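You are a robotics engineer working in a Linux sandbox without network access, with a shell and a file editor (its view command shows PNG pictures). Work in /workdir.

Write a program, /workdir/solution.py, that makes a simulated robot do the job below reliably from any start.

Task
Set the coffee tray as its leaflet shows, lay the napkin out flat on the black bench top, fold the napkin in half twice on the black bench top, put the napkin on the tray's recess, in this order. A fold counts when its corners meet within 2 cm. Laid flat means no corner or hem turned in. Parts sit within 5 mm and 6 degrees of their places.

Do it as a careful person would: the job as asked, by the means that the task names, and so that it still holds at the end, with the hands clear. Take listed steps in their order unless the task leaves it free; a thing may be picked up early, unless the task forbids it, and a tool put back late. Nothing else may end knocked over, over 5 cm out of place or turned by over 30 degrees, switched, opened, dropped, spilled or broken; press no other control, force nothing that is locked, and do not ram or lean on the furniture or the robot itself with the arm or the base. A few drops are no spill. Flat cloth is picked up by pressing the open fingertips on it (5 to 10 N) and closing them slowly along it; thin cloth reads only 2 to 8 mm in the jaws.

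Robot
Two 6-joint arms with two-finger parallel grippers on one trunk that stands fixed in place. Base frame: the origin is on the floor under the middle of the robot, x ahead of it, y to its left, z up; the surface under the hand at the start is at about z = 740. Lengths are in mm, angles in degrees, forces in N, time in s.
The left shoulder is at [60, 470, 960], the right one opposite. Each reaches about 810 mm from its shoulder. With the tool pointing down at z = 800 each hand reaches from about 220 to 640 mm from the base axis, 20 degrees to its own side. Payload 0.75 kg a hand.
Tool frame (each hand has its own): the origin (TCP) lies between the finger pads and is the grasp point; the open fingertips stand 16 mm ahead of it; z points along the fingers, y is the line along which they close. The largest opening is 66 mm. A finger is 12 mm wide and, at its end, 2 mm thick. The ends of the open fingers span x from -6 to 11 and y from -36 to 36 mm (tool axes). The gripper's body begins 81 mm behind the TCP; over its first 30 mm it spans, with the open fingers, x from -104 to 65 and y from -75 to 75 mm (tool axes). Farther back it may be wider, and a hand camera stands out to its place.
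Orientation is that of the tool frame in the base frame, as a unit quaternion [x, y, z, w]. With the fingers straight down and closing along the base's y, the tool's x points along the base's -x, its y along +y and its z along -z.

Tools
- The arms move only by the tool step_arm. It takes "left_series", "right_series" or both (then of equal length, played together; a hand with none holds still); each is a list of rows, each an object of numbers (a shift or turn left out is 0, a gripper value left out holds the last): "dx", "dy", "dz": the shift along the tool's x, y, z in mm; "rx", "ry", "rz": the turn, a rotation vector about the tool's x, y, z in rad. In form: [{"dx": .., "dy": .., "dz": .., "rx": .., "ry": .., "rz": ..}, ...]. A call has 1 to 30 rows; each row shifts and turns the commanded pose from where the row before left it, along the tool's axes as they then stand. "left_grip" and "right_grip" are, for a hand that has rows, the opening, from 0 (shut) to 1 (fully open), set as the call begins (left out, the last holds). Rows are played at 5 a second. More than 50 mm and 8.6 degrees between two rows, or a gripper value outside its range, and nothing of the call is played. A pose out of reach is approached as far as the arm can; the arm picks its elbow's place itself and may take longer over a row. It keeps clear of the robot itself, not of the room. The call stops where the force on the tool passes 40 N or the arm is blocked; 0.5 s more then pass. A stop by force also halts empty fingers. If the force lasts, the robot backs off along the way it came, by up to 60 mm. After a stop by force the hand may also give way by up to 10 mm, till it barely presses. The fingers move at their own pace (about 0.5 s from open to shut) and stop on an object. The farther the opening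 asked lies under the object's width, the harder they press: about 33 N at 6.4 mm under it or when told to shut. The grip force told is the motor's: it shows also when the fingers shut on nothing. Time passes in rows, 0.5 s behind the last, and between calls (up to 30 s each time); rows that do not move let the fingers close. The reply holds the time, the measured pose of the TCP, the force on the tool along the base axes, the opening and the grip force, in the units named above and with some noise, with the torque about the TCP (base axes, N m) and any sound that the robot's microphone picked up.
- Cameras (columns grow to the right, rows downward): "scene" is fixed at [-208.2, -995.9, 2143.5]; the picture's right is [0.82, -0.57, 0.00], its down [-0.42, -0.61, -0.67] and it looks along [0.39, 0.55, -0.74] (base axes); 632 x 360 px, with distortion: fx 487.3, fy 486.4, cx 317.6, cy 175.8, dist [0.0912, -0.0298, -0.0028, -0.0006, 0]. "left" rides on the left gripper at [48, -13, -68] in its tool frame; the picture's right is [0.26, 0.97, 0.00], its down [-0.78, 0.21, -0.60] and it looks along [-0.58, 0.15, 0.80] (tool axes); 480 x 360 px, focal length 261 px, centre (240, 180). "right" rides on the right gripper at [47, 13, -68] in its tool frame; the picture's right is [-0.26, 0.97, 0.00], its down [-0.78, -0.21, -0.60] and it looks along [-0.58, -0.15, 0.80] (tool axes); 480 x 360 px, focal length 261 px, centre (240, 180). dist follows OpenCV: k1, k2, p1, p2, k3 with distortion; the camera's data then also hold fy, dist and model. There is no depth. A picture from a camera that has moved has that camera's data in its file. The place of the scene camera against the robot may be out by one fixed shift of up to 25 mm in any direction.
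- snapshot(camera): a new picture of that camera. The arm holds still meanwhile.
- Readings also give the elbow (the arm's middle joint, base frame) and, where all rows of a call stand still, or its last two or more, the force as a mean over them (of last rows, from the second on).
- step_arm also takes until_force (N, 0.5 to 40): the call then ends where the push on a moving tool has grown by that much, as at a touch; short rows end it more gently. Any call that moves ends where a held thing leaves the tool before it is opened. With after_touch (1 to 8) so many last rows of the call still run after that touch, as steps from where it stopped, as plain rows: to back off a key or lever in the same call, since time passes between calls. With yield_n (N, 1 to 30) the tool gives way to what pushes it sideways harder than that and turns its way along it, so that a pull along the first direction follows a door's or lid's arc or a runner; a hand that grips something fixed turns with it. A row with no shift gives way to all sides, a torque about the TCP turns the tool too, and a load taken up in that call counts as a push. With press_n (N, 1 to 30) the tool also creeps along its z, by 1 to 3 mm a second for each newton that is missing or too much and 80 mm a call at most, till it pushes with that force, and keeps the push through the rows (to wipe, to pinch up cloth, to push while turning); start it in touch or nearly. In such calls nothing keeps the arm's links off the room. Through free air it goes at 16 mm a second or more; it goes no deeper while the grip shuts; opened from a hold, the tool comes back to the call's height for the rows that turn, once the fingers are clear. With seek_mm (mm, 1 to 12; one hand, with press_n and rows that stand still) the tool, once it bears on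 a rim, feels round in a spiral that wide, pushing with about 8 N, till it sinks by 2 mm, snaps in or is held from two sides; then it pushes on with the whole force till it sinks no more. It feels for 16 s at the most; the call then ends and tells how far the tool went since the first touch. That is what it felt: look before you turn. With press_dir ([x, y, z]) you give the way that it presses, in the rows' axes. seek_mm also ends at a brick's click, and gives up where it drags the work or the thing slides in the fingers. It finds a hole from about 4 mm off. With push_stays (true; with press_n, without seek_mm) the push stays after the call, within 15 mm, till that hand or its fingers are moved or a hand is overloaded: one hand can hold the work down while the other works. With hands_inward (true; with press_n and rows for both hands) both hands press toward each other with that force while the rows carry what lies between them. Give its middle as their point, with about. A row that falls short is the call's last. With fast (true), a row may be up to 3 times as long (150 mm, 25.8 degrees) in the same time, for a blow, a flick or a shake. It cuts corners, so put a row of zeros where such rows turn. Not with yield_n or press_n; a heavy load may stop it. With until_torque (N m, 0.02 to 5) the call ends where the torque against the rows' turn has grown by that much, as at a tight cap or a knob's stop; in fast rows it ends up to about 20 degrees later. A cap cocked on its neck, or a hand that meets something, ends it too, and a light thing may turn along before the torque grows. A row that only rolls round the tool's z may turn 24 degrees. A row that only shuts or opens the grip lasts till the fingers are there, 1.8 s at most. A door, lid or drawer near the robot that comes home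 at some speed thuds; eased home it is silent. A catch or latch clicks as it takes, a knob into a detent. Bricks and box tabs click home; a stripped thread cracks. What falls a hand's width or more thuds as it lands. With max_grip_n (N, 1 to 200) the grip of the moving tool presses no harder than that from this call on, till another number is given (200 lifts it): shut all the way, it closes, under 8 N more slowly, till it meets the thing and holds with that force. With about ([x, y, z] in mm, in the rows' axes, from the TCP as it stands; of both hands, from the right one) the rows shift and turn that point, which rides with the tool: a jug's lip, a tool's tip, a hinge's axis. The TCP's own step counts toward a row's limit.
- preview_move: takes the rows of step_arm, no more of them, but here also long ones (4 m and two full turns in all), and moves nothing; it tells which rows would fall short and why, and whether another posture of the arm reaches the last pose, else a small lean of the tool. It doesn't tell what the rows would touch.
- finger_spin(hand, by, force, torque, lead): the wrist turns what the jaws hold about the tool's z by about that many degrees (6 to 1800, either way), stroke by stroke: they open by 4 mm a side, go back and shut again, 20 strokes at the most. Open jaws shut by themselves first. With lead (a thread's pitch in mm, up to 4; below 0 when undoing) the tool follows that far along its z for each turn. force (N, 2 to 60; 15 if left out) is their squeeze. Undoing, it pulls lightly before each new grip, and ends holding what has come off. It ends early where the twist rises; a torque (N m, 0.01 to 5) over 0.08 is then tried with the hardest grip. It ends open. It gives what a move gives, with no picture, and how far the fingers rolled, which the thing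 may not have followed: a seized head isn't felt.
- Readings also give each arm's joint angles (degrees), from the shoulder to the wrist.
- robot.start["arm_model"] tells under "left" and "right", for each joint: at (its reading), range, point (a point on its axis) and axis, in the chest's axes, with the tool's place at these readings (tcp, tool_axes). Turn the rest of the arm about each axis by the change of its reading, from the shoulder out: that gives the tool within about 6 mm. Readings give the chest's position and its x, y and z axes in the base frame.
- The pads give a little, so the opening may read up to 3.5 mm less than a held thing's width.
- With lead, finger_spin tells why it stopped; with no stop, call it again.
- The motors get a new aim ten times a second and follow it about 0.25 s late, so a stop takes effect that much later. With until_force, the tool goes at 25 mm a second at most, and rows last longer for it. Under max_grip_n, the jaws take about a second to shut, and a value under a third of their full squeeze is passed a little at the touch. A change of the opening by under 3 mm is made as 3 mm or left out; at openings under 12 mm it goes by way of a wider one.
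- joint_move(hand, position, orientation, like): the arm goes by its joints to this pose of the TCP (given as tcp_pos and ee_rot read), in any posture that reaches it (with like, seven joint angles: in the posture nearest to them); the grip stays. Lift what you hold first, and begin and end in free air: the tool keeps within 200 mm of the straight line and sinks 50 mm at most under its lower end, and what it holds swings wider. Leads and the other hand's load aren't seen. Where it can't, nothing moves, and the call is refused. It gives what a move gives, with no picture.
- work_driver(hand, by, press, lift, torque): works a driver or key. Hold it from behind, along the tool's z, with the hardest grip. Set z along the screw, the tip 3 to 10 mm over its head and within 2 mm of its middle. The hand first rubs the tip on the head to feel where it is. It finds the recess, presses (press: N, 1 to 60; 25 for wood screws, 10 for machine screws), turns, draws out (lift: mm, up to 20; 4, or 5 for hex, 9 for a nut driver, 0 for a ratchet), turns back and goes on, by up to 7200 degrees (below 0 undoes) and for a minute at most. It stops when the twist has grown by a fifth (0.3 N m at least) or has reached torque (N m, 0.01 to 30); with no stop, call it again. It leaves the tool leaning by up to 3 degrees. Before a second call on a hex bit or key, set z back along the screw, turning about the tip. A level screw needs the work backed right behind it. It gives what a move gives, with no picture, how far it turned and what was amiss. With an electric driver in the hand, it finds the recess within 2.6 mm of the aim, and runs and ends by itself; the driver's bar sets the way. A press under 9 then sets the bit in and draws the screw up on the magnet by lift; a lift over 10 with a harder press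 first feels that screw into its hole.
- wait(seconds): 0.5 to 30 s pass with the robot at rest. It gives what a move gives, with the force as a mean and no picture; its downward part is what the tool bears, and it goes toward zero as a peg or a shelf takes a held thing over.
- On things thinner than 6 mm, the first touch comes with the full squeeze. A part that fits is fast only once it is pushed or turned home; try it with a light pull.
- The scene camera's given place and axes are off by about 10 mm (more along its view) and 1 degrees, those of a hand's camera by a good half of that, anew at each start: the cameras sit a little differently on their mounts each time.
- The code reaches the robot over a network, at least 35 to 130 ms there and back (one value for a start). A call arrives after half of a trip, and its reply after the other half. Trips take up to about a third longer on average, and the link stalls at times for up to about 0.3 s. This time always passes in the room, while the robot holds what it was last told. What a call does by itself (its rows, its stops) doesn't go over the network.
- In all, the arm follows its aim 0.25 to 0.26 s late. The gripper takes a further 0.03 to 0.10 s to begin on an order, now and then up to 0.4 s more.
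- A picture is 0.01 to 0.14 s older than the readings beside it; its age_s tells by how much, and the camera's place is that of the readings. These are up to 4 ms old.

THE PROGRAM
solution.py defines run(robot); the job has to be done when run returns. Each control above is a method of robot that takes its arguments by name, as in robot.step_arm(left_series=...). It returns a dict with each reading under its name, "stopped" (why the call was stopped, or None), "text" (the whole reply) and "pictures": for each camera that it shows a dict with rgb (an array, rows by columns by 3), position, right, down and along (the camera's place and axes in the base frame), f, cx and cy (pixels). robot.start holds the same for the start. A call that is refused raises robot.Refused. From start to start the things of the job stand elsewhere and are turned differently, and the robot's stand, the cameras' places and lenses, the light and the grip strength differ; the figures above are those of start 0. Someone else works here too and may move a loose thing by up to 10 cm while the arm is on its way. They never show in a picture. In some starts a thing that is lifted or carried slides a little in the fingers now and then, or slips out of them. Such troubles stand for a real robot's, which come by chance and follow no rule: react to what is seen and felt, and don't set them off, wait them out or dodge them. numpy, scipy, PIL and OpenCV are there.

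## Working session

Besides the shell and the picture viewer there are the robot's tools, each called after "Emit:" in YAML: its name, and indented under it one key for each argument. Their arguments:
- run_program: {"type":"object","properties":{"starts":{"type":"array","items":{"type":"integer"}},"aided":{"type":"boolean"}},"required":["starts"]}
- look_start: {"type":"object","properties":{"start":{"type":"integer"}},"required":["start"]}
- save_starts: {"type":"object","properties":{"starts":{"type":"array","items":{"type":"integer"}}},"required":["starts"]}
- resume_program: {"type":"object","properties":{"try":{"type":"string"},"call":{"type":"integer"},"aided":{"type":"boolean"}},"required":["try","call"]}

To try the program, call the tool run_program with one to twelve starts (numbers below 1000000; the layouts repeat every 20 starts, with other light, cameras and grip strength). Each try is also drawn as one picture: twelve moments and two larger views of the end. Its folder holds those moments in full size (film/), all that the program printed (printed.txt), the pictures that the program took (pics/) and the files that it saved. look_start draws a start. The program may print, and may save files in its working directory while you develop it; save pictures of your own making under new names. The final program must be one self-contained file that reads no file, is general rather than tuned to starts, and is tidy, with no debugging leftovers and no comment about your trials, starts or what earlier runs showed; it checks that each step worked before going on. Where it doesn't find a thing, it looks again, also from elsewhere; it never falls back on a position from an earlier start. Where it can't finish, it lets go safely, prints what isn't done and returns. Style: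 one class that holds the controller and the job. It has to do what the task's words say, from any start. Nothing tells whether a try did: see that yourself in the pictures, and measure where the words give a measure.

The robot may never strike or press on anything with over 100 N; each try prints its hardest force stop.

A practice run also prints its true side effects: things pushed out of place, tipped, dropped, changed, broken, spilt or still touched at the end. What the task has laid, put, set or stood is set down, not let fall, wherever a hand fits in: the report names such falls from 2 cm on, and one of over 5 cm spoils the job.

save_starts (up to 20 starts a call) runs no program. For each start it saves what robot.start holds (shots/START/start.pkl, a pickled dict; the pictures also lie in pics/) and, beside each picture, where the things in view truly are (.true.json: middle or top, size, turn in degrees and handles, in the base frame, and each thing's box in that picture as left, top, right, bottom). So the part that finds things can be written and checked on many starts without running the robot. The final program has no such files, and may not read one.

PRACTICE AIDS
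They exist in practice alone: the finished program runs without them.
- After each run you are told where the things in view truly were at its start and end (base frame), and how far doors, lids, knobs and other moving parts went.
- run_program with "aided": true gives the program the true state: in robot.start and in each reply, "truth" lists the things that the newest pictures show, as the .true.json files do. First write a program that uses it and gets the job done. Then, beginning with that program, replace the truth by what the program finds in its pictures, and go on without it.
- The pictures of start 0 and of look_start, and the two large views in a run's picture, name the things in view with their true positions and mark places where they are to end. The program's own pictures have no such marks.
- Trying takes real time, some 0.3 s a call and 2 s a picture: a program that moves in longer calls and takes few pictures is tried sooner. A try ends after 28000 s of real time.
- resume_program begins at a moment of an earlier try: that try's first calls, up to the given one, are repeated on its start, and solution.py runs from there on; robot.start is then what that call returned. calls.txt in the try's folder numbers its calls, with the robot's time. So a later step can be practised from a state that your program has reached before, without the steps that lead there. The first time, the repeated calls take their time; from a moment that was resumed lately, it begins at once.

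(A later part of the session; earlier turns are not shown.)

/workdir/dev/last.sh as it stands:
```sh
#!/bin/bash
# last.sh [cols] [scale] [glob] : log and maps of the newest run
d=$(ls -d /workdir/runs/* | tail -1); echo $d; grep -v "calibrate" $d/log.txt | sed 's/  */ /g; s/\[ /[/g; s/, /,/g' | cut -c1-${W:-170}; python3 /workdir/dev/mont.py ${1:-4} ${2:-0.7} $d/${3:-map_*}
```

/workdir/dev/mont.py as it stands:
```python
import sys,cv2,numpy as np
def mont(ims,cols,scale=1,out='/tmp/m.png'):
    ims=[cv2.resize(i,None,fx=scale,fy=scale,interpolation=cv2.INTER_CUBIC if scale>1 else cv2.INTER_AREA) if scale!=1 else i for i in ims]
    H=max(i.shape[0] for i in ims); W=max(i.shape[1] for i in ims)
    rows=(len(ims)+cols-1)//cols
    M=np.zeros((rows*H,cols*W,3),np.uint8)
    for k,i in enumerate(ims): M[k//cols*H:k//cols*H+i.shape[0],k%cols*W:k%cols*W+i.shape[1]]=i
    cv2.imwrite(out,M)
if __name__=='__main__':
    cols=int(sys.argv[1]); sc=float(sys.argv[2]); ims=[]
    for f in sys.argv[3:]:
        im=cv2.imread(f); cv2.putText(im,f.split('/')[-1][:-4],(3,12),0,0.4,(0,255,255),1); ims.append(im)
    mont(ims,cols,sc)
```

```bash
cd /workdir; dev/last.sh 4 0.7
```

```text
/workdir/runs/039_start0
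 187.4 #99 TRUTH a [[507,376,757],[522,96,753],[255,84,747],[284,363,742]] 0.83 769.0
 187.4 #99 area 0.866
 212.2 #111 wipe 45 [-6.7 -24.16 3.14] [-10.8,-4.7,9.9] anchor [300.95 115.82 744.17]
 213.4 #112 TRUTH wipe [[540,392,753],[537,135,753],[274,100,754],[337,365,742]] 0.71 763.0
 219.9 #114 STOPPED None ['row 2 (row 2: the arm would meet the other arm; short by 12.0 mm and 0.0 degrees)']
 220.8 #115 STOPPED None ['row 1 (row 1: the arm would meet the other arm; short by 6.0 mm and 1.0 degrees)']
 221.7 #116 STOPPED None ['row 1 (row 1: the arm would meet the other arm; short by 16.0 mm and 0.0 degrees)']
 222.5 #117 STOPPED None ['row 1 (row 1: the arm would meet the other arm; short by 3.0 mm and 1.0 degrees)']
 227.4 #119 wipe -122 [-0.51 -3.18 54.96] [-6.5,1.2,0.6] anchor [300.25 115.47 744.28]
 228.5 #120 TRUTH wipe [[541,392,753],[537,135,753],[274,100,754],[337,365,742]] 0.71 763.0
 243.3 #127 wipe 32 [-5.77 -14.93 2.57] [-10.5,-0.6,7.4] anchor [302.75 114.67 744.26]
 244.4 #128 TRUTH wipe [[576,368,757],[545,117,753],[279,98,753],[364,356,742]] 0.7 758.0
 250.3 #130 STOPPED None ['row 3 (row 3: the arm would meet the other arm; short by 19.0 mm and 0.0 degrees)']
 251.1 #131 STOPPED None ['row 1 (row 1: the arm would meet the other arm; short by 5.0 mm and 0.0 degrees)']
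 252.0 #132 STOPPED None ['row 1 (row 1: the arm would meet the other arm; short by 17.0 mm and 2.0 degrees)']
 252.8 #133 STOPPED None ['row 1 (row 1: the arm would meet the other arm; short by 3.0 mm and 1.0 degrees)']
 257.3 #135 wipe -108 [3.66 -0.18 49.03] [1.0,-0.6,-0.3] anchor [302.44 114.22 744.17]
 258.4 #136 TRUTH wipe [[576,367,757],[545,117,753],[276,98,750],[364,356,742]] 0.7 758.0
 273.1 #144 wipe 18 [-10.68 -16.22 2.12] [-13.9,3.6,8.8] anchor [307.91 112.19 744.24]
 274.4 #145 TRUTH wipe [[574,372,756],[558,105,753],[286,94,750],[359,357,742]] 0.77 760.0
 279.5 #147 STOPPED None ['row 3 (row 3: the arm would meet the other arm; short by 24.0 mm and 4.0 degrees)']
 280.4 #148 STOPPED None ['row 1 (row 1: the arm would meet the other arm; short by 4.0 mm and 1.0 degrees)']
 281.2 #149 STOPPED None ['row 1 (row 1: the arm would meet the other arm; short by 22.0 mm and 4.0 degrees)']
 282.1 #150 STOPPED None ['row 1 (row 1: the arm would meet the other arm; short by 4.0 mm and 1.0 degrees)']
 286.5 #152 wipe -92 [17.79 -1.52 51.11] [5.2,-1.5,-3.8] anchor [276.83 124.58 744.46]
 287.5 #153 TRUTH wipe [[571,341,756],[506,77,753],[255,108,748],[356,364,742]] 0.77 760.0
 301.7 #161 wipe 2 [-13.23 -15.41 2.94] [-15.1,6.5,9.7] anchor [309.64 111.02 744.44]
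 303.0 #162 TRUTH wipe [[586,355,754],[566,79,753],[287,97,751],[358,347,742]] 0.8 761.0
 310.2 #166 TRUTH w [[586,355,754],[566,79,753],[287,97,750],[358,347,742]] 0.8 761.0
 310.2 #166 area 0.789
 314.7 #168 STOPPED stopped in row 3 (left hand): the force on the tool passed its limit at 54 N (the readings are from after the stop) (hand on the other arm); the comma
 316.6 #169 STOPPED stopped in row 7 (left hand): the force on the tool passed its limit at 42 N (the readings are from after the stop) (hand on the other arm); the comma
 319.1 #171 STOPPED stopped in row 2 (left hand): the force on the tool passed its limit at 58 N (the readings are from after the stop) (hand on the other arm); the comma
 321.4 #172 STOPPED stopped in row 9 (left hand): the force on the tool passed its limit at 40 N (the readings are from after the stop) (hand on the other arm); the comma
 326.9 #174 wipe -40 [29.36 -20.86 47.97] [-7.8,0.9,1.8] anchor [308.4 107.68 744.52]
 328.0 #175 TRUTH wipe [[587,353,755],[563,78,753],[285,93,748],[359,347,742]] 0.8 761.0
 332.3 #178 STOPPED stopped in row 3 (left hand): the force on the tool passed its limit at 50 N (the readings are from after the stop) (hand on the other arm); the comma
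 334.3 #179 STOPPED stopped in row 7 (left hand): the force on the tool passed its limit at 40 N (the readings are from after the stop) (hand on the other arm); the comma
 336.8 #181 STOPPED stopped in row 2 (left hand): the force on the tool passed its limit at 57 N (the readings are from after the stop) (hand on the other arm); the comma
 339.2 #182 STOPPED stopped in row 9 (left hand): the force on the tool passed its limit at 40 N (the readings are from after the stop) (hand on the other arm); the comma
 343.9 #184 wipe -26 [35.15 -24.78 47.91] [-6.9,1.1,0.6] anchor [311.96 100.77 744.02]
 345.0 #185 TRUTH wipe [[586,352,755],[563,78,753],[287,85,746],[359,347,742]] 0.8 761.0
 349.1 #188 STOPPED stopped in row 3 (left hand): the force on the tool passed its limit at 47 N (the readings are from after the stop) (hand on the other arm); the comma
 351.2 #189 STOPPED stopped in row 8 (left hand): the force on the tool passed its limit at 40 N (the readings are from after the stop) (hand on the other arm); the comma
 353.7 #191 STOPPED stopped in row 2 (left hand): the force on the tool passed its limit at 54 N (the readings are from after the stop) (hand on the other arm); the comma
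 356.5 #192 STOPPED stopped in row 11 (left hand): the force on the tool passed its limit at 40 N (the readings are from after the stop) (hand on the other arm); the comm
 361.6 #194 wipe -52 [37.67 -20.97 43.69] [-9.6,2.3,2.3] anchor [311.66 95.61 743.79]
 362.9 #195 TRUTH wipe [[583,350,755],[563,77,753],[286,81,745],[360,348,742]] 0.82 760.0
 377.0 #204 wipe -10 [5.71 -10.63 -0.09] [-1.6,-7.7,6.3] anchor [311.71 95.4 743.79]
 378.0 #205 TRUTH wipe [[583,350,755],[563,77,753],[286,81,746],[363,349,742]] 0.82 760.0
 382.5 #208 STOPPED stopped in row 3 (left hand): the force on the tool passed its limit at 45 N (the readings are from after the stop) (hand on the other arm); the comma
 384.9 #209 STOPPED stopped in row 9 (left hand): the force on the tool passed its limit at 40 N (the readings are from after the stop) (hand on the other arm); the comma
 387.4 #211 STOPPED stopped in row 2 (left hand): the force on the tool passed its limit at 53 N (the readings are from after the stop) (hand on the other arm); the comma
 390.4 #212 STOPPED stopped in row 12 (left hand): the force on the tool passed its limit at 40 N (the readings are from after the stop) (hand on the other arm); the comm
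 394.9 #214 wipe -65 [43.15 -10.84 47.23] [-11.9,4.2,1.7] anchor [307.58 87.96 743.41]
 396.1 #215 TRUTH wipe [[578,344,755],[558,72,753],[281,73,745],[358,346,742]] 0.82 761.0
 400.3 #218 STOPPED stopped in row 3 (left hand): the force on the tool passed its limit at 40 N (the readings are from after the stop) (hand on the other arm); the comma
 402.7 #219 STOPPED stopped in row 9 (left hand): the force on the tool passed its limit at 40 N (the readings are from after the stop) (hand on the other arm); the comma
 405.3 #221 STOPPED stopped in row 3 (left hand): the force on the tool passed its limit at 52 N (the readings are from after the stop) (hand on the other arm); the comma
 408.2 #222 STOPPED stopped in row 12 (left hand): the force on the tool passed its limit at 40 N (the readings are from after the stop) (hand on the other arm); the comm
 412.6 #224 wipe -80 [37.49 -11.37 45.43] [-12.6,8.1,0.8] anchor [287.74 88.37 743.57]
 413.8 #225 TRUTH wipe [[570,330,756],[538,57,753],[261,74,745],[352,342,742]] 0.82 761.0
 421.7 #230 TRUTH w [[570,330,755],[538,57,753],[262,75,745],[352,342,742]] 0.82 761.0
 421.7 #230 area 0.787
 435.7 #236 TRUTH e [[570,330,755],[538,57,753],[263,73,745],[351,341,742]] 0.82 761.0
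 435.7 #236 area 0.867
 435.7 #236 CHECKPOINT e call 236
```

View /tmp/m.png

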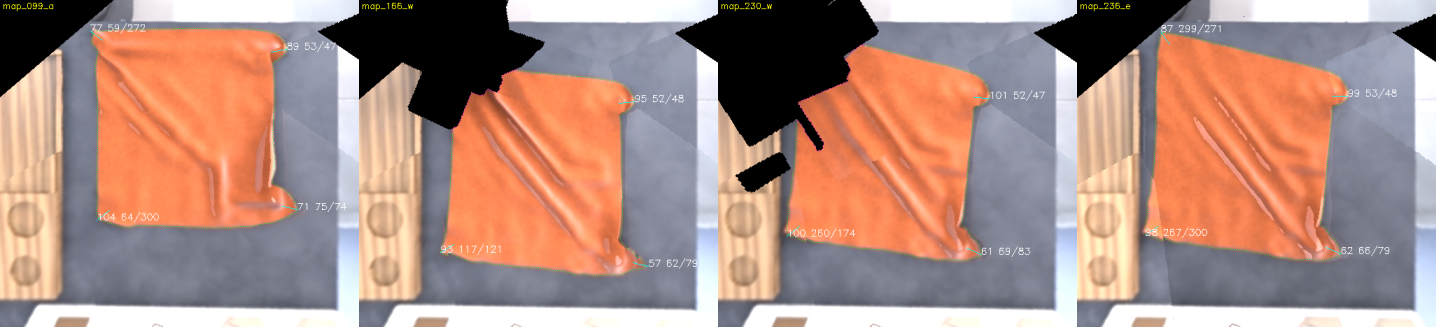

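```bash
cd /workdir && ls && ls src exp dev && wc -l src/*.py
```

```text
__pycache__
dev
exp
pics
runs
shots
solution.py
src
start0
dev:
__pycache__
build.py
cal1.py
cal2.py
calt.py
corn.py
dry.py
ed.py
ev.py
fing1.py
fing2.py
fric.py
fric2.py
job.py
jt.py
last.sh
lay.py
lib.py
mont.py
partlib.py
partt.py
plan20.py
plot.py
replay.py
show.sh
stiff.py
survt.py
tray1.py
tray2.py

exp:
cloth1.py
cloth2.py
cloth3.py
cloth4.py
cloth5.py
cloth6.py
cloth7.py
common.py
d1.py
flat0.py
hang.py
p1.py
p2.py
p3.py
p4.py
r1.py
r2.py
r3.py
s1.py
s2.py
shape.py

src:
00_head.py
05_helpers.py
10_arm.py
20_camera.py
30_tray.py
40_room.py
42_parts_see.py
45_parts_move.py
50_napkin.py
60_cloth.py
65_spread.py
80_dev.py
   78 src/00_head.py
   85 src/05_helpers.py
  235 src/10_arm.py
  112 src/20_camera.py
  236 src/30_tray.py
   63 src/40_room.py
  189 src/42_parts_see.py
  291 src/45_parts_move.py
   74 src/50_napkin.py
  114 src/60_cloth.py
  123 src/65_spread.py
   40 src/80_dev.py
 1640 total
```

```bash
cd /workdir && cat src/00_head.py src/05_helpers.py src/10_arm.py
```

```text
"""Sets the coffee tray, then spreads the napkin, folds it twice and lays it in the tray's recess.

Lengths are in mm and angles in degrees.  Poses are (position, rotation matrix) in the base frame.
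The tray doubles as a calibration target: every picture of it refines a model of each arm's errors.
"""
import itertools
from types import SimpleNamespace as Record

import cv2
import numpy as np
from scipy import ndimage
from scipy.spatial.transform import Rotation

UP = np.array([0.0, 0.0, 1.0])
SIDE = {"left": -1, "right": 1}

# Arm: link lengths, joint limits kept a little inside the true ones, and the joints' softness.
UPPER_ARM, ELBOW_OFFSET, FOREARM, HAND = 300.0, 60.0, 300.0, 200.0
JOINT_LOW = np.array([-100.0, -60.0, 27.0, -150.0, 12.0, -168.0])
JOINT_HIGH = np.array([100.0, 70.5, 160.0, 150.0, 120.0, 168.0])
COMPLIANCE = np.array([1.0, 0.19, 0.21, 3.0, 1.2, 3.0])  # degrees per N m
STAND_X = 256.0  # how near a low gripper's body may come to the robot's stand
FREE_FORCE = 2.0  # the upward force that friction makes a hand read on its way down

# Gripper, in the tool frame; a finger's y counts outward from half the opening.
OPENING = 66.0
GRIP = 20.0  # squeeze on the parts, N
TIP = np.array([2.5, 0.0, 16.5])
FINGER_SECTIONS = ((17.0, -2.0, 8.0, 0.0, 2.5), (-36.0, -24.0, 27.0, 4.0, 26.0), (-70.0, -22.0, 22.0, 4.0, 27.0))
BODY_BOXES = (((-23, -76, -99), (21, 76, -75)), ((15, -26, -96), (68, 26, -66)), ((-118, -23, -138), (-20, 23, -95)),
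              ((-40, -32, -230), (32, 32, -95)))

# Spread of the arm errors: joint offsets, base shift, base lean, camera shift, camera turn.
ERROR_SPREAD = np.array([0.7, 0.7, 1.0, 2.5, 2.0, 2.0, 5, 5, 3, 0.35, 0.35, 5, 5, 5, 0.8, 0.8, 0.8])
ERRORS = {"left": np.arange(17), "right": np.arange(17, 34)}
TRAY_POSE = np.arange(34, 37)

# Tray, in its own frame: u points from the recess to the seats, v to the left.
BENCH_Z, RECESS_Z, PLATE_Z, RIM_Z = 740.0, 748.0, 755.0, 758.0
TRAY_HALF = np.array([172.0, 115.0])
PLATE_U, RECESS_U = 26.0, -69.0
SEATS = {"glass": (132.5, 72.8, 21.1), "dish": (132.5, 0.0, 25.6), "pumpkin": (132.5, -72.8, 23.1),
         "pot": (61.7, 72.8, 25.4), "jug": (61.7, 0.0, 19.6), "saucer": (61.7, -72.8, 27.4)}

# The parts in the leaflet's order.
#   rim: height, then the radii of the edges seen there; bulge: half height of a rounded body; skirt: a disc's thickness
#   hue: log(R/G), log(G/B) and log brightness against the bench; patch: the radii between which that colour shows
#   grip: width, fingertips' height and pad depth of the hold; lug: reach and radius of a handle or spout
#   on: the part that carries it; foot: the height of its foot when set; yaw and period: its turn when set
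PARTS = {name: Record(**{"bulge": 0.0, "skirt": 0.0, "lug": None, "on": None, "foot": RECESS_Z, "yaw": None, "period": 360.0, **spec})
         for name, spec in dict(
    glass=dict(radius=23.0, height=72.0, rim=(72.0, 21.3, 23.1), hue=(0.0, 0.0, 0.1), patch=(0, 20), grip=(45, 51, 9)),
    dish=dict(radius=24.5, height=12.0, rim=(11.5, 22.0, 24.8), hue=(0.23, 0.8, 0.4), patch=(0, 22), grip=(49, 5.5, 3)),
    candle=dict(radius=19.0, height=22.0, rim=(22.0, 19.1), hue=(0.02, 0.08, 1.1), patch=(0, 18), grip=(38, 11, 5),
                on="dish", foot=752.0),
    pumpkin=dict(radius=25.5, height=46.0, rim=(19.0, 25.0), hue=(0.55, 0.85, 0.45), patch=(6, 22), grip=(49, 13, 6),
                 bulge=21.0, yaw=0.0, period=36.0),
    pot=dict(radius=25.0, height=38.0, rim=(38.0, 22.0, 24.8), hue=(0.42, 0.1, 0.2), patch=(22.5, 25), grip=(49, 19, 9)),
    lid=dict(radius=26.0, height=26.0, rim=(12.0, 26.0), hue=(0.15, 0.24, 0.65), patch=(0, 24), grip=(17, 16, 4),
             skirt=4.0, on="pot", foot=779.0),
    jug=dict(radius=20.5, height=52.0, rim=(52.0, 15.0, 18.3), hue=(0.02, 0.08, 1.0), patch=(15, 18), grip=(36.5, 36, 12),
             lug=(18.0, 6.0), yaw=90.0),
    saucer=dict(radius=29.0, height=16.0, rim=(16.0, 29.1), hue=(0.02, 0.08, 1.0), patch=(0, 28), grip=(57, 9, 4)),
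    cup=dict(radius=26.5, height=50.0, rim=(50.0, 23.8, 26.7), hue=(-0.22, 0.14, 0.2), patch=(24, 26.5), grip=(53, 31, 9),
             lug=(35.0, 9.0), yaw=-90.0, on="saucer", foot=753.0),
).items()}

HEADINGS, TILTS = np.arange(-180.0, 180.0, 6.0), np.arange(-42.0, 52.0, 3.0)  # the holds that are tried

# The bench in the frame of the tray as first seen: where parts may stand and where the napkin has room (each as near
# right and far left corner), the wall, the two leaning leaflets (foot, end, side) and the next table's things.
PARTS_AREA = np.array([[-215.0, -312.0], [350.0, 115.0]])
BENCH_FREE = np.array([[-205.0, 117.0], [222.0, 500.0]])
WALL_U = 378.0
LEAFLETS = ((218.0, 90.0, 1), (170.0, -308.0, -1))
CLUTTER_V, CLUTTER_Z = -335.0, 772.0

NAPKIN = 290.0  # side

def turn(axis, degrees):
    """Rotation matrix about the x, y or z axis."""
    c, s = np.cos(np.radians(degrees)), np.sin(np.radians(degrees))
    if axis == "x":
        return np.array([[1, 0, 0], [0, c, -s], [0, s, c]])
    if axis == "y":
        return np.array([[c, 0, s], [0, 1, 0], [-s, 0, c]])
    return np.array([[c, -s, 0], [s, c, 0], [0, 0, 1]])


def spin(vector):
    """Rotation matrix of a rotation vector in degrees."""
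    return cv2.Rodrigues(np.radians(np.asarray(vector, float)))[0]


def spin_vector(matrix):
    return np.degrees(Rotation.from_matrix(matrix).as_rotvec())


def tool_axes(heading, tilt=0.0):
    """Tool orientation whose camera looks toward `heading`; a positive tilt leans the fingers that way."""
    return turn("z", heading) @ turn("y", 180.0 - tilt)


def wrap(degrees, period=360.0):
    return (degrees + period / 2) % period - period / 2


def bearing(vector):
    return np.degrees(np.arctan2(vector[1], vector[0]))


def direction(degrees):
    """Level unit vector (or vectors) at the given bearing."""
    a = np.radians(degrees)
    return np.stack([np.cos(a), np.sin(a), np.zeros_like(a)], -1)


def length(vectors):
    return np.linalg.norm(vectors, axis=-1)


def unit(vectors):
    return vectors / np.maximum(length(vectors), 1e-9)[..., None]


def at_height(point, z):
    return np.array([point[0], point[1], z], float)


def box_corners(low, high):
    return np.array(np.meshgrid(*zip(low, high), indexing="ij"), float).reshape(3, -1).T


def sample(image, pixels, outside=0.0):
    """Bilinear samples of an image at an array of (column, row) positions."""
    flat = np.clip(pixels, -1e4, 1e4).reshape(-1, pixels.shape[-2], 2).astype(np.float32)
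    values = cv2.remap(image, flat, None, cv2.INTER_LINEAR, borderValue=(outside,) * 4)
    return values.reshape(pixels.shape[:-1] + image.shape[2:])


class CoffeeTrayJob:
    """Controller of the two arms, and the job that it does."""

    class Trouble(Exception):
        """A step that cannot be finished."""

    def __init__(self, robot):
        self.robot = robot
        self.reading, self.gap, self.command, self.mount = {}, {}, {}, {}
        self.note(robot.start)
        for hand in SIDE:
            position, axes = self.command[hand] = self.reading[hand]
            eye, eye_axes = self.given_pose(robot.start["pictures"][hand])
            self.mount[hand] = axes.T @ (eye - position), axes.T @ eye_axes
        self.estimate = np.zeros(37)
        self.sightings = []
        self.trace = [] #DEV
        self.covariance = np.eye(34) #DEV
        self.parts, self.heading, self.skins = {}, {}, {}
        self.done = []
        self.friction = {hand: np.zeros((2, 6)) for hand in SIDE}
        self.adrift = set()

    # ---------------------------------------------------------------- kinematics

    @staticmethod
    def shoulder(hand):
        return np.array([60.0, -470.0 * SIDE[hand], 960.0])

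    def forward(self, hand, q):
        """Tool pose of the ideal arm."""
        side = SIDE[hand]
        axes = turn("z", side * q[0]) @ turn("y", q[1])
        position = self.shoulder(hand) + axes @ [ELBOW_OFFSET, 0.0, UPPER_ARM]
        axes = axes @ turn("y", q[2])
        position = position + FOREARM * axes[:, 2]
        axes = axes @ turn("z", side * q[3]) @ turn("y", q[4]) @ turn("z", side * q[5])
        return position + HAND * axes[:, 2], axes

    def inverse(self, hand, position, axes):
        """Joint angles of the ideal arm, elbow up; a pose out of reach gives the stretched arm."""
        side, upper = SIDE[hand], np.hypot(ELBOW_OFFSET, UPPER_ARM)
        wrist = position - HAND * axes[:, 2] - self.shoulder(hand)
        bend = np.arccos(np.clip((wrist @ wrist - upper ** 2 - FOREARM ** 2) / (2 * upper * FOREARM), -1, 1))
        crook = np.arctan2(ELBOW_OFFSET, UPPER_ARM)
        lean = np.arctan2(np.hypot(*wrist[:2]), wrist[2])
        lean -= np.arctan2(FOREARM * np.sin(bend), upper + FOREARM * np.cos(bend))
        swing = np.arctan2(wrist[1], wrist[0])
        m = (turn("z", np.degrees(swing)) @ turn("y", np.degrees(lean + bend))).T @ axes
        return np.degrees([side * swing, lean - crook, bend + crook, side * np.arctan2(m[1, 2], m[0, 2]),
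                           np.arccos(np.clip(m[2, 2], -1, 1)), side * np.arctan2(m[2, 1], -m[2, 0])])

    def true_pose(self, hand, q, errors=None):
        """Where the tool really is when the joints read q."""
        errors = self.estimate[ERRORS[hand]] if errors is None else errors
        position, axes = self.forward(hand, q + errors[:6])
        lean, base = spin([errors[9], errors[10], 0.0]), self.shoulder(hand)
        return base + errors[6:9] + lean @ (position - base), lean @ axes

    def joints_for(self, hand, position, axes):
        """The joint readings at which the tool really has this pose."""
        errors = self.estimate[ERRORS[hand]]
        lean, base = spin([errors[9], errors[10], 0.0]), self.shoulder(hand)
        return self.inverse(hand, base + lean.T @ (position - base - errors[6:9]), lean.T @ axes) - errors[:6]

    def reaches(self, hand, position, axes, margin=0.0):
        """Whether the joints allow this pose, with the gripper clear of the robot's stand."""
        q = self.joints_for(hand, position, axes)
        x, _, z = self.forward(hand, q)[0] - 100 * axes[:, 2]
        clear = z > 1000 or x > STAND_X - 0.45 * max(z - 857, 0)
        return bool(clear and np.all(q > JOINT_LOW + margin) and np.all(q < JOINT_HIGH - margin))

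    def joints(self, hand):
        return self.inverse(hand, *self.reading[hand])

    def pose(self, hand):
        return self.true_pose(hand, self.joints(hand))

    def camera_on_tool(self, hand, errors=None):
        errors = self.estimate[ERRORS[hand]] if errors is None else errors
        return self.mount[hand][0] + errors[11:14], spin(errors[14:17]) @ self.mount[hand][1]

    # ---------------------------------------------------------------- motion

    def note(self, reply):
        for hand in SIDE:
            axes = Rotation.from_quat(reply[hand + "_ee_rot"]).as_matrix()
            self.reading[hand] = np.array(reply[hand + "_tcp_pos"], float), axes
            self.gap[hand] = reply[hand + "_finger_gap"]
        self.reply = reply

    def dead_band(self, hand, q):
        """Middle and half width of the range in which a joint's command may lie off its angle at rest."""
        upper, fore, tool = np.sin(np.radians([q[1] + 11.3, q[1] + q[2], q[1] + q[2] + q[4]]))
        weight = 6.2 * upper + 3.6 * fore + 0.65 * tool + 0.12  # rough torque at the shoulder, N m
        low, high = self.friction[hand]
        half = np.array([0.1, 0.45 + 0.05 * weight, 0.3, 0.15, 0.2, 0.2])
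        return (np.array([0.0, -0.1 - 0.15 * weight, -0.25, 0.0, 0.0, 0.0]) + (high + low) / 2,
                np.maximum(half + (high - low) / 2, 0.4 * half))

    def play(self, aims, gap=None, step=48.0, **options):
        """Sends each hand in `aims` through its commanded joint angles; tells whether no stop came."""
        rows, poses = {hand: [] for hand in aims}, {hand: [self.command[hand]] for hand in aims}
        for postures in zip(*aims.values()):
            moves = []
            for hand, q in zip(aims, postures):
                (position, axes), (goal, goal_axes) = poses[hand][-1], self.forward(hand, q)
                moves.append((goal - position, spin_vector(axes.T @ goal_axes)))
            count = int(max(max(1, np.ceil(length(a) / step), np.ceil(length(b) / 8.4)) for a, b in moves))
            for hand, (shift, rotation) in zip(aims, moves):
                for _ in range(count):
                    position, axes = poses[hand][-1]
                    values = np.r_[axes.T @ shift, np.radians(rotation)] / count
                    rows[hand].append(dict(zip(("dx", "dy", "dz", "rx", "ry", "rz"), values.tolist())))
                    poses[hand].append((position + shift / count, axes @ spin(rotation / count)))
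        if gap is not None:
            options.update({hand + "_grip": float(np.clip(gap / OPENING, 0, 1)) for hand in aims})
        for first in range(0, max(map(len, rows.values())), 30):
            series = {hand + "_series": rows[hand][first:first + 30] for hand in aims}
            self.note(self.robot.step_arm(**series, **options))
            if self.reply["stopped"] or any("out of reach" in key for key in self.reply):
                self.command.update({hand: self.reading[hand] for hand in aims})
                self.adrift.update(aims)
                self.log("STOPPED", self.reply["stopped"], [v for k, v in self.reply.items() if "out of reach" in k]) #DEV
                return False
            self.command.update({hand: poses[hand][:first + 31][-1] for hand in aims})
        return True

    def give(self, hand, q, force):
        """Angles by which the soft joints must be led for the fingertips to exert this force."""
        poses = [self.forward(hand, q + 0.01 * e) for e in np.vstack([np.zeros(6), np.eye(6)])]
        tips = np.array([position + axes @ TIP for position, axes in poses])
        return COMPLIANCE * ((tips[1:] - tips[0]) @ force) / np.radians(0.01) / 1000

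    def follow(self, paths, rest=0, **options):
        """Moves each hand through the joint angles of its path, leading each joint by its friction.

        `rest` more rows let the arm come to a stand, and the friction is learnt from where it does.
        """
        aims, ways = {hand: [] for hand in paths}, {}
        for hand, path in paths.items():
            if hand in self.adrift and self.tip(hand)[2] > RIM_Z + 60:
                self.synchronise(hand)
            first = before = self.joints(hand)
            middle, half = self.dead_band(hand, before)
            drag = np.clip((self.inverse(hand, *self.command[hand]) - before - middle) / half, -1, 1)
            for q in path + path[-1:] * rest:
                middle, half = self.dead_band(hand, q)
                drag = np.clip(drag + (q - before) / 0.12, -1, 1)
                aims[hand].append(q + middle + half * drag)
                before = q
            ways[hand] = np.where((before - first) * drag > 1.0, np.trunc(drag), 0)
        if not self.play(aims, **options):
            return False
        for hand, way in ways.items():
            if rest and hand not in self.adrift and self.tip(hand)[2] > BENCH_Z + 10:
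                short = np.clip(paths[hand][-1] - self.joints(hand), -0.6, 0.6)
                self.friction[hand] += 0.3 * short * np.array([way < 0, way > 0])
        return True

    def bear_down(self, hand, force, floor, tries=5):
        """Leads the fingertips down until they press with this force; `floor` is where they should touch."""
        felt = self.reply[hand + "_ft_force"][2] - FREE_FORCE
        for _ in range(tries):
            q, (position, axes) = self.joints(hand), self.pose(hand)
            air = np.clip(self.tip(hand)[2] - floor, 0, 8) if felt < 2.5 else 0.0
            lead = self.joints_for(hand, position - air * UP, axes) - q + self.give(hand, q, (felt - force) * UP)
            aim = self.inverse(hand, *self.command[hand]) + lead
            if not self.play({hand: [aim, aim, aim]}):
                return False
            felt = self.reply.get(hand + "_mean force", self.reply[hand + "_ft_force"])[2] - FREE_FORCE
            if felt > force - 1.5:
                return True
        return False

    def straight(self, hand, start, goal, step):
        """Joint angles along the straight line between two tool poses."""
        rotation = spin_vector(start[1].T @ goal[1])
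        count = int(max(1, np.ceil(length(goal[0] - start[0]) / step), np.ceil(length(rotation) / 7.0)))
        return [self.joints_for(hand, start[0] + (goal[0] - start[0]) * t, start[1] @ spin(rotation * t))
                for t in np.arange(1, count + 1) / count]

    def sweep(self, hand, start, goal, step=38.0):
        """Joint angles evenly spaced between two postures."""
        ways = [self.forward(hand, start + (goal - start) * t) for t in np.linspace(0, 1, 5)]
        travel = sum(length(b[0] - a[0]) for a, b in zip(ways, ways[1:]))
        turning = sum(length(spin_vector(a[1].T @ b[1])) for a, b in zip(ways, ways[1:]))
        count = int(max(1, np.ceil(travel / step), np.ceil(turning / 7.2)))
        return [start + (goal - start) * t for t in np.arange(1, count + 1) / count]

    def line_to(self, hand, position, axes=None, step=25.0, **options):
        start = self.pose(hand)
        goal = np.asarray(position, float), start[1] if axes is None else axes
        return self.follow({hand: self.straight(hand, start, goal, step)}, **options)

    def swing_to(self, hand, position, axes, **options):
        """Takes an empty hand to a pose by its joints, arching over what stands in the way."""
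        start, goal = self.joints(hand), self.joints_for(hand, np.asarray(position, float), axes)
        path = self.sweep(hand, start, goal)
        share = np.arange(1, len(path) + 1) / len(path)
        least = min(25.0, *(self.clearance(*self.true_pose(hand, q), OPENING) - 2 for q in (start, goal)))
        for arch in range(0, 31, 5):
            raised = list(path - np.outer(np.sqrt(4 * share * (1 - share)), [0, arch, 0, 0, 0, 0]))
            if all(self.clearance(*self.true_pose(hand, q), OPENING) > least for q in raised):
                break
        if arch: self.log("arch", hand, arch, round(least)) #DEV
        return self.follow({hand: raised}, **options)

    def set_gap(self, hand, gap, **options):
        return self.play({hand: [self.inverse(hand, *self.command[hand])]}, gap=gap, **options)

    def synchronise(self, hand):
        """Makes the commanded pose known, by commanding it outright where the arm stands."""
        q = self.joints(hand)
        position, axes = self.forward(hand, q + self.dead_band(hand, q)[0])
        try:
            self.note(self.robot.joint_move(hand=hand, position=position.tolist(), like=np.insert(q, 2, 0).tolist(),
                                            orientation=Rotation.from_matrix(axes).as_quat().tolist()))
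            self.command[hand] = self.reading[hand] if self.reply["stopped"] else (position, axes)
            self.adrift.discard(hand)
        except self.robot.Refused:
            pass

    def settle(self, hand, position, axes, point=np.zeros(3), within=(0.8, 1.5, 1.0), tries=6):
        """Works a point of the tool onto its place against the joints' friction.

        `within` holds the level distance, the height and the angle that may remain.
        """
        scale, boldness, step = np.repeat(within, (2, 1, 3)), np.full(6, 0.7), np.zeros(6)

        def miss(q):
            now, now_axes = self.true_pose(hand, q)
            return np.r_[now + now_axes @ point - position - axes @ point, spin_vector(now_axes @ axes.T)] / scale

        for attempt in range(tries + 1):
            q = self.joints(hand)
            left = miss(q)
            self.trace.append(left * scale) #DEV
            if max(length(left[:2]), abs(left[2]), length(left[3:])) < 1:
                return True
            slopes = np.array([miss(q + 0.01 * e) - left for e in np.eye(6)]).T / 0.01
            before, step = step, -np.linalg.solve(slopes.T @ slopes + np.diag([1, 8, 3, 1, 1, 1]), slopes.T @ left)
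            boldness[step * before < -0.01] *= 0.6
            aim = self.inverse(hand, *self.command[hand])
            middle, half = self.dead_band(hand, q)
            slack = np.maximum(half - np.sign(step) * (aim - q - middle), 0) * (np.abs(step) > 0.25 * half)
            if attempt == tries or not self.play({hand: [aim + step + boldness * np.sign(step) * slack] * 4}):
                return False

    def park(self, hand):
        position = np.array([270.0, -440.0 * SIDE[hand], 1020.0])
        if length(self.pose(hand)[0] - position) > 40:
            self.swing_to(hand, position, tool_axes(0))

    def use(self, hand):
        """Gives one hand the whole bench."""
        self.park(next(other for other in SIDE if other != hand))
```

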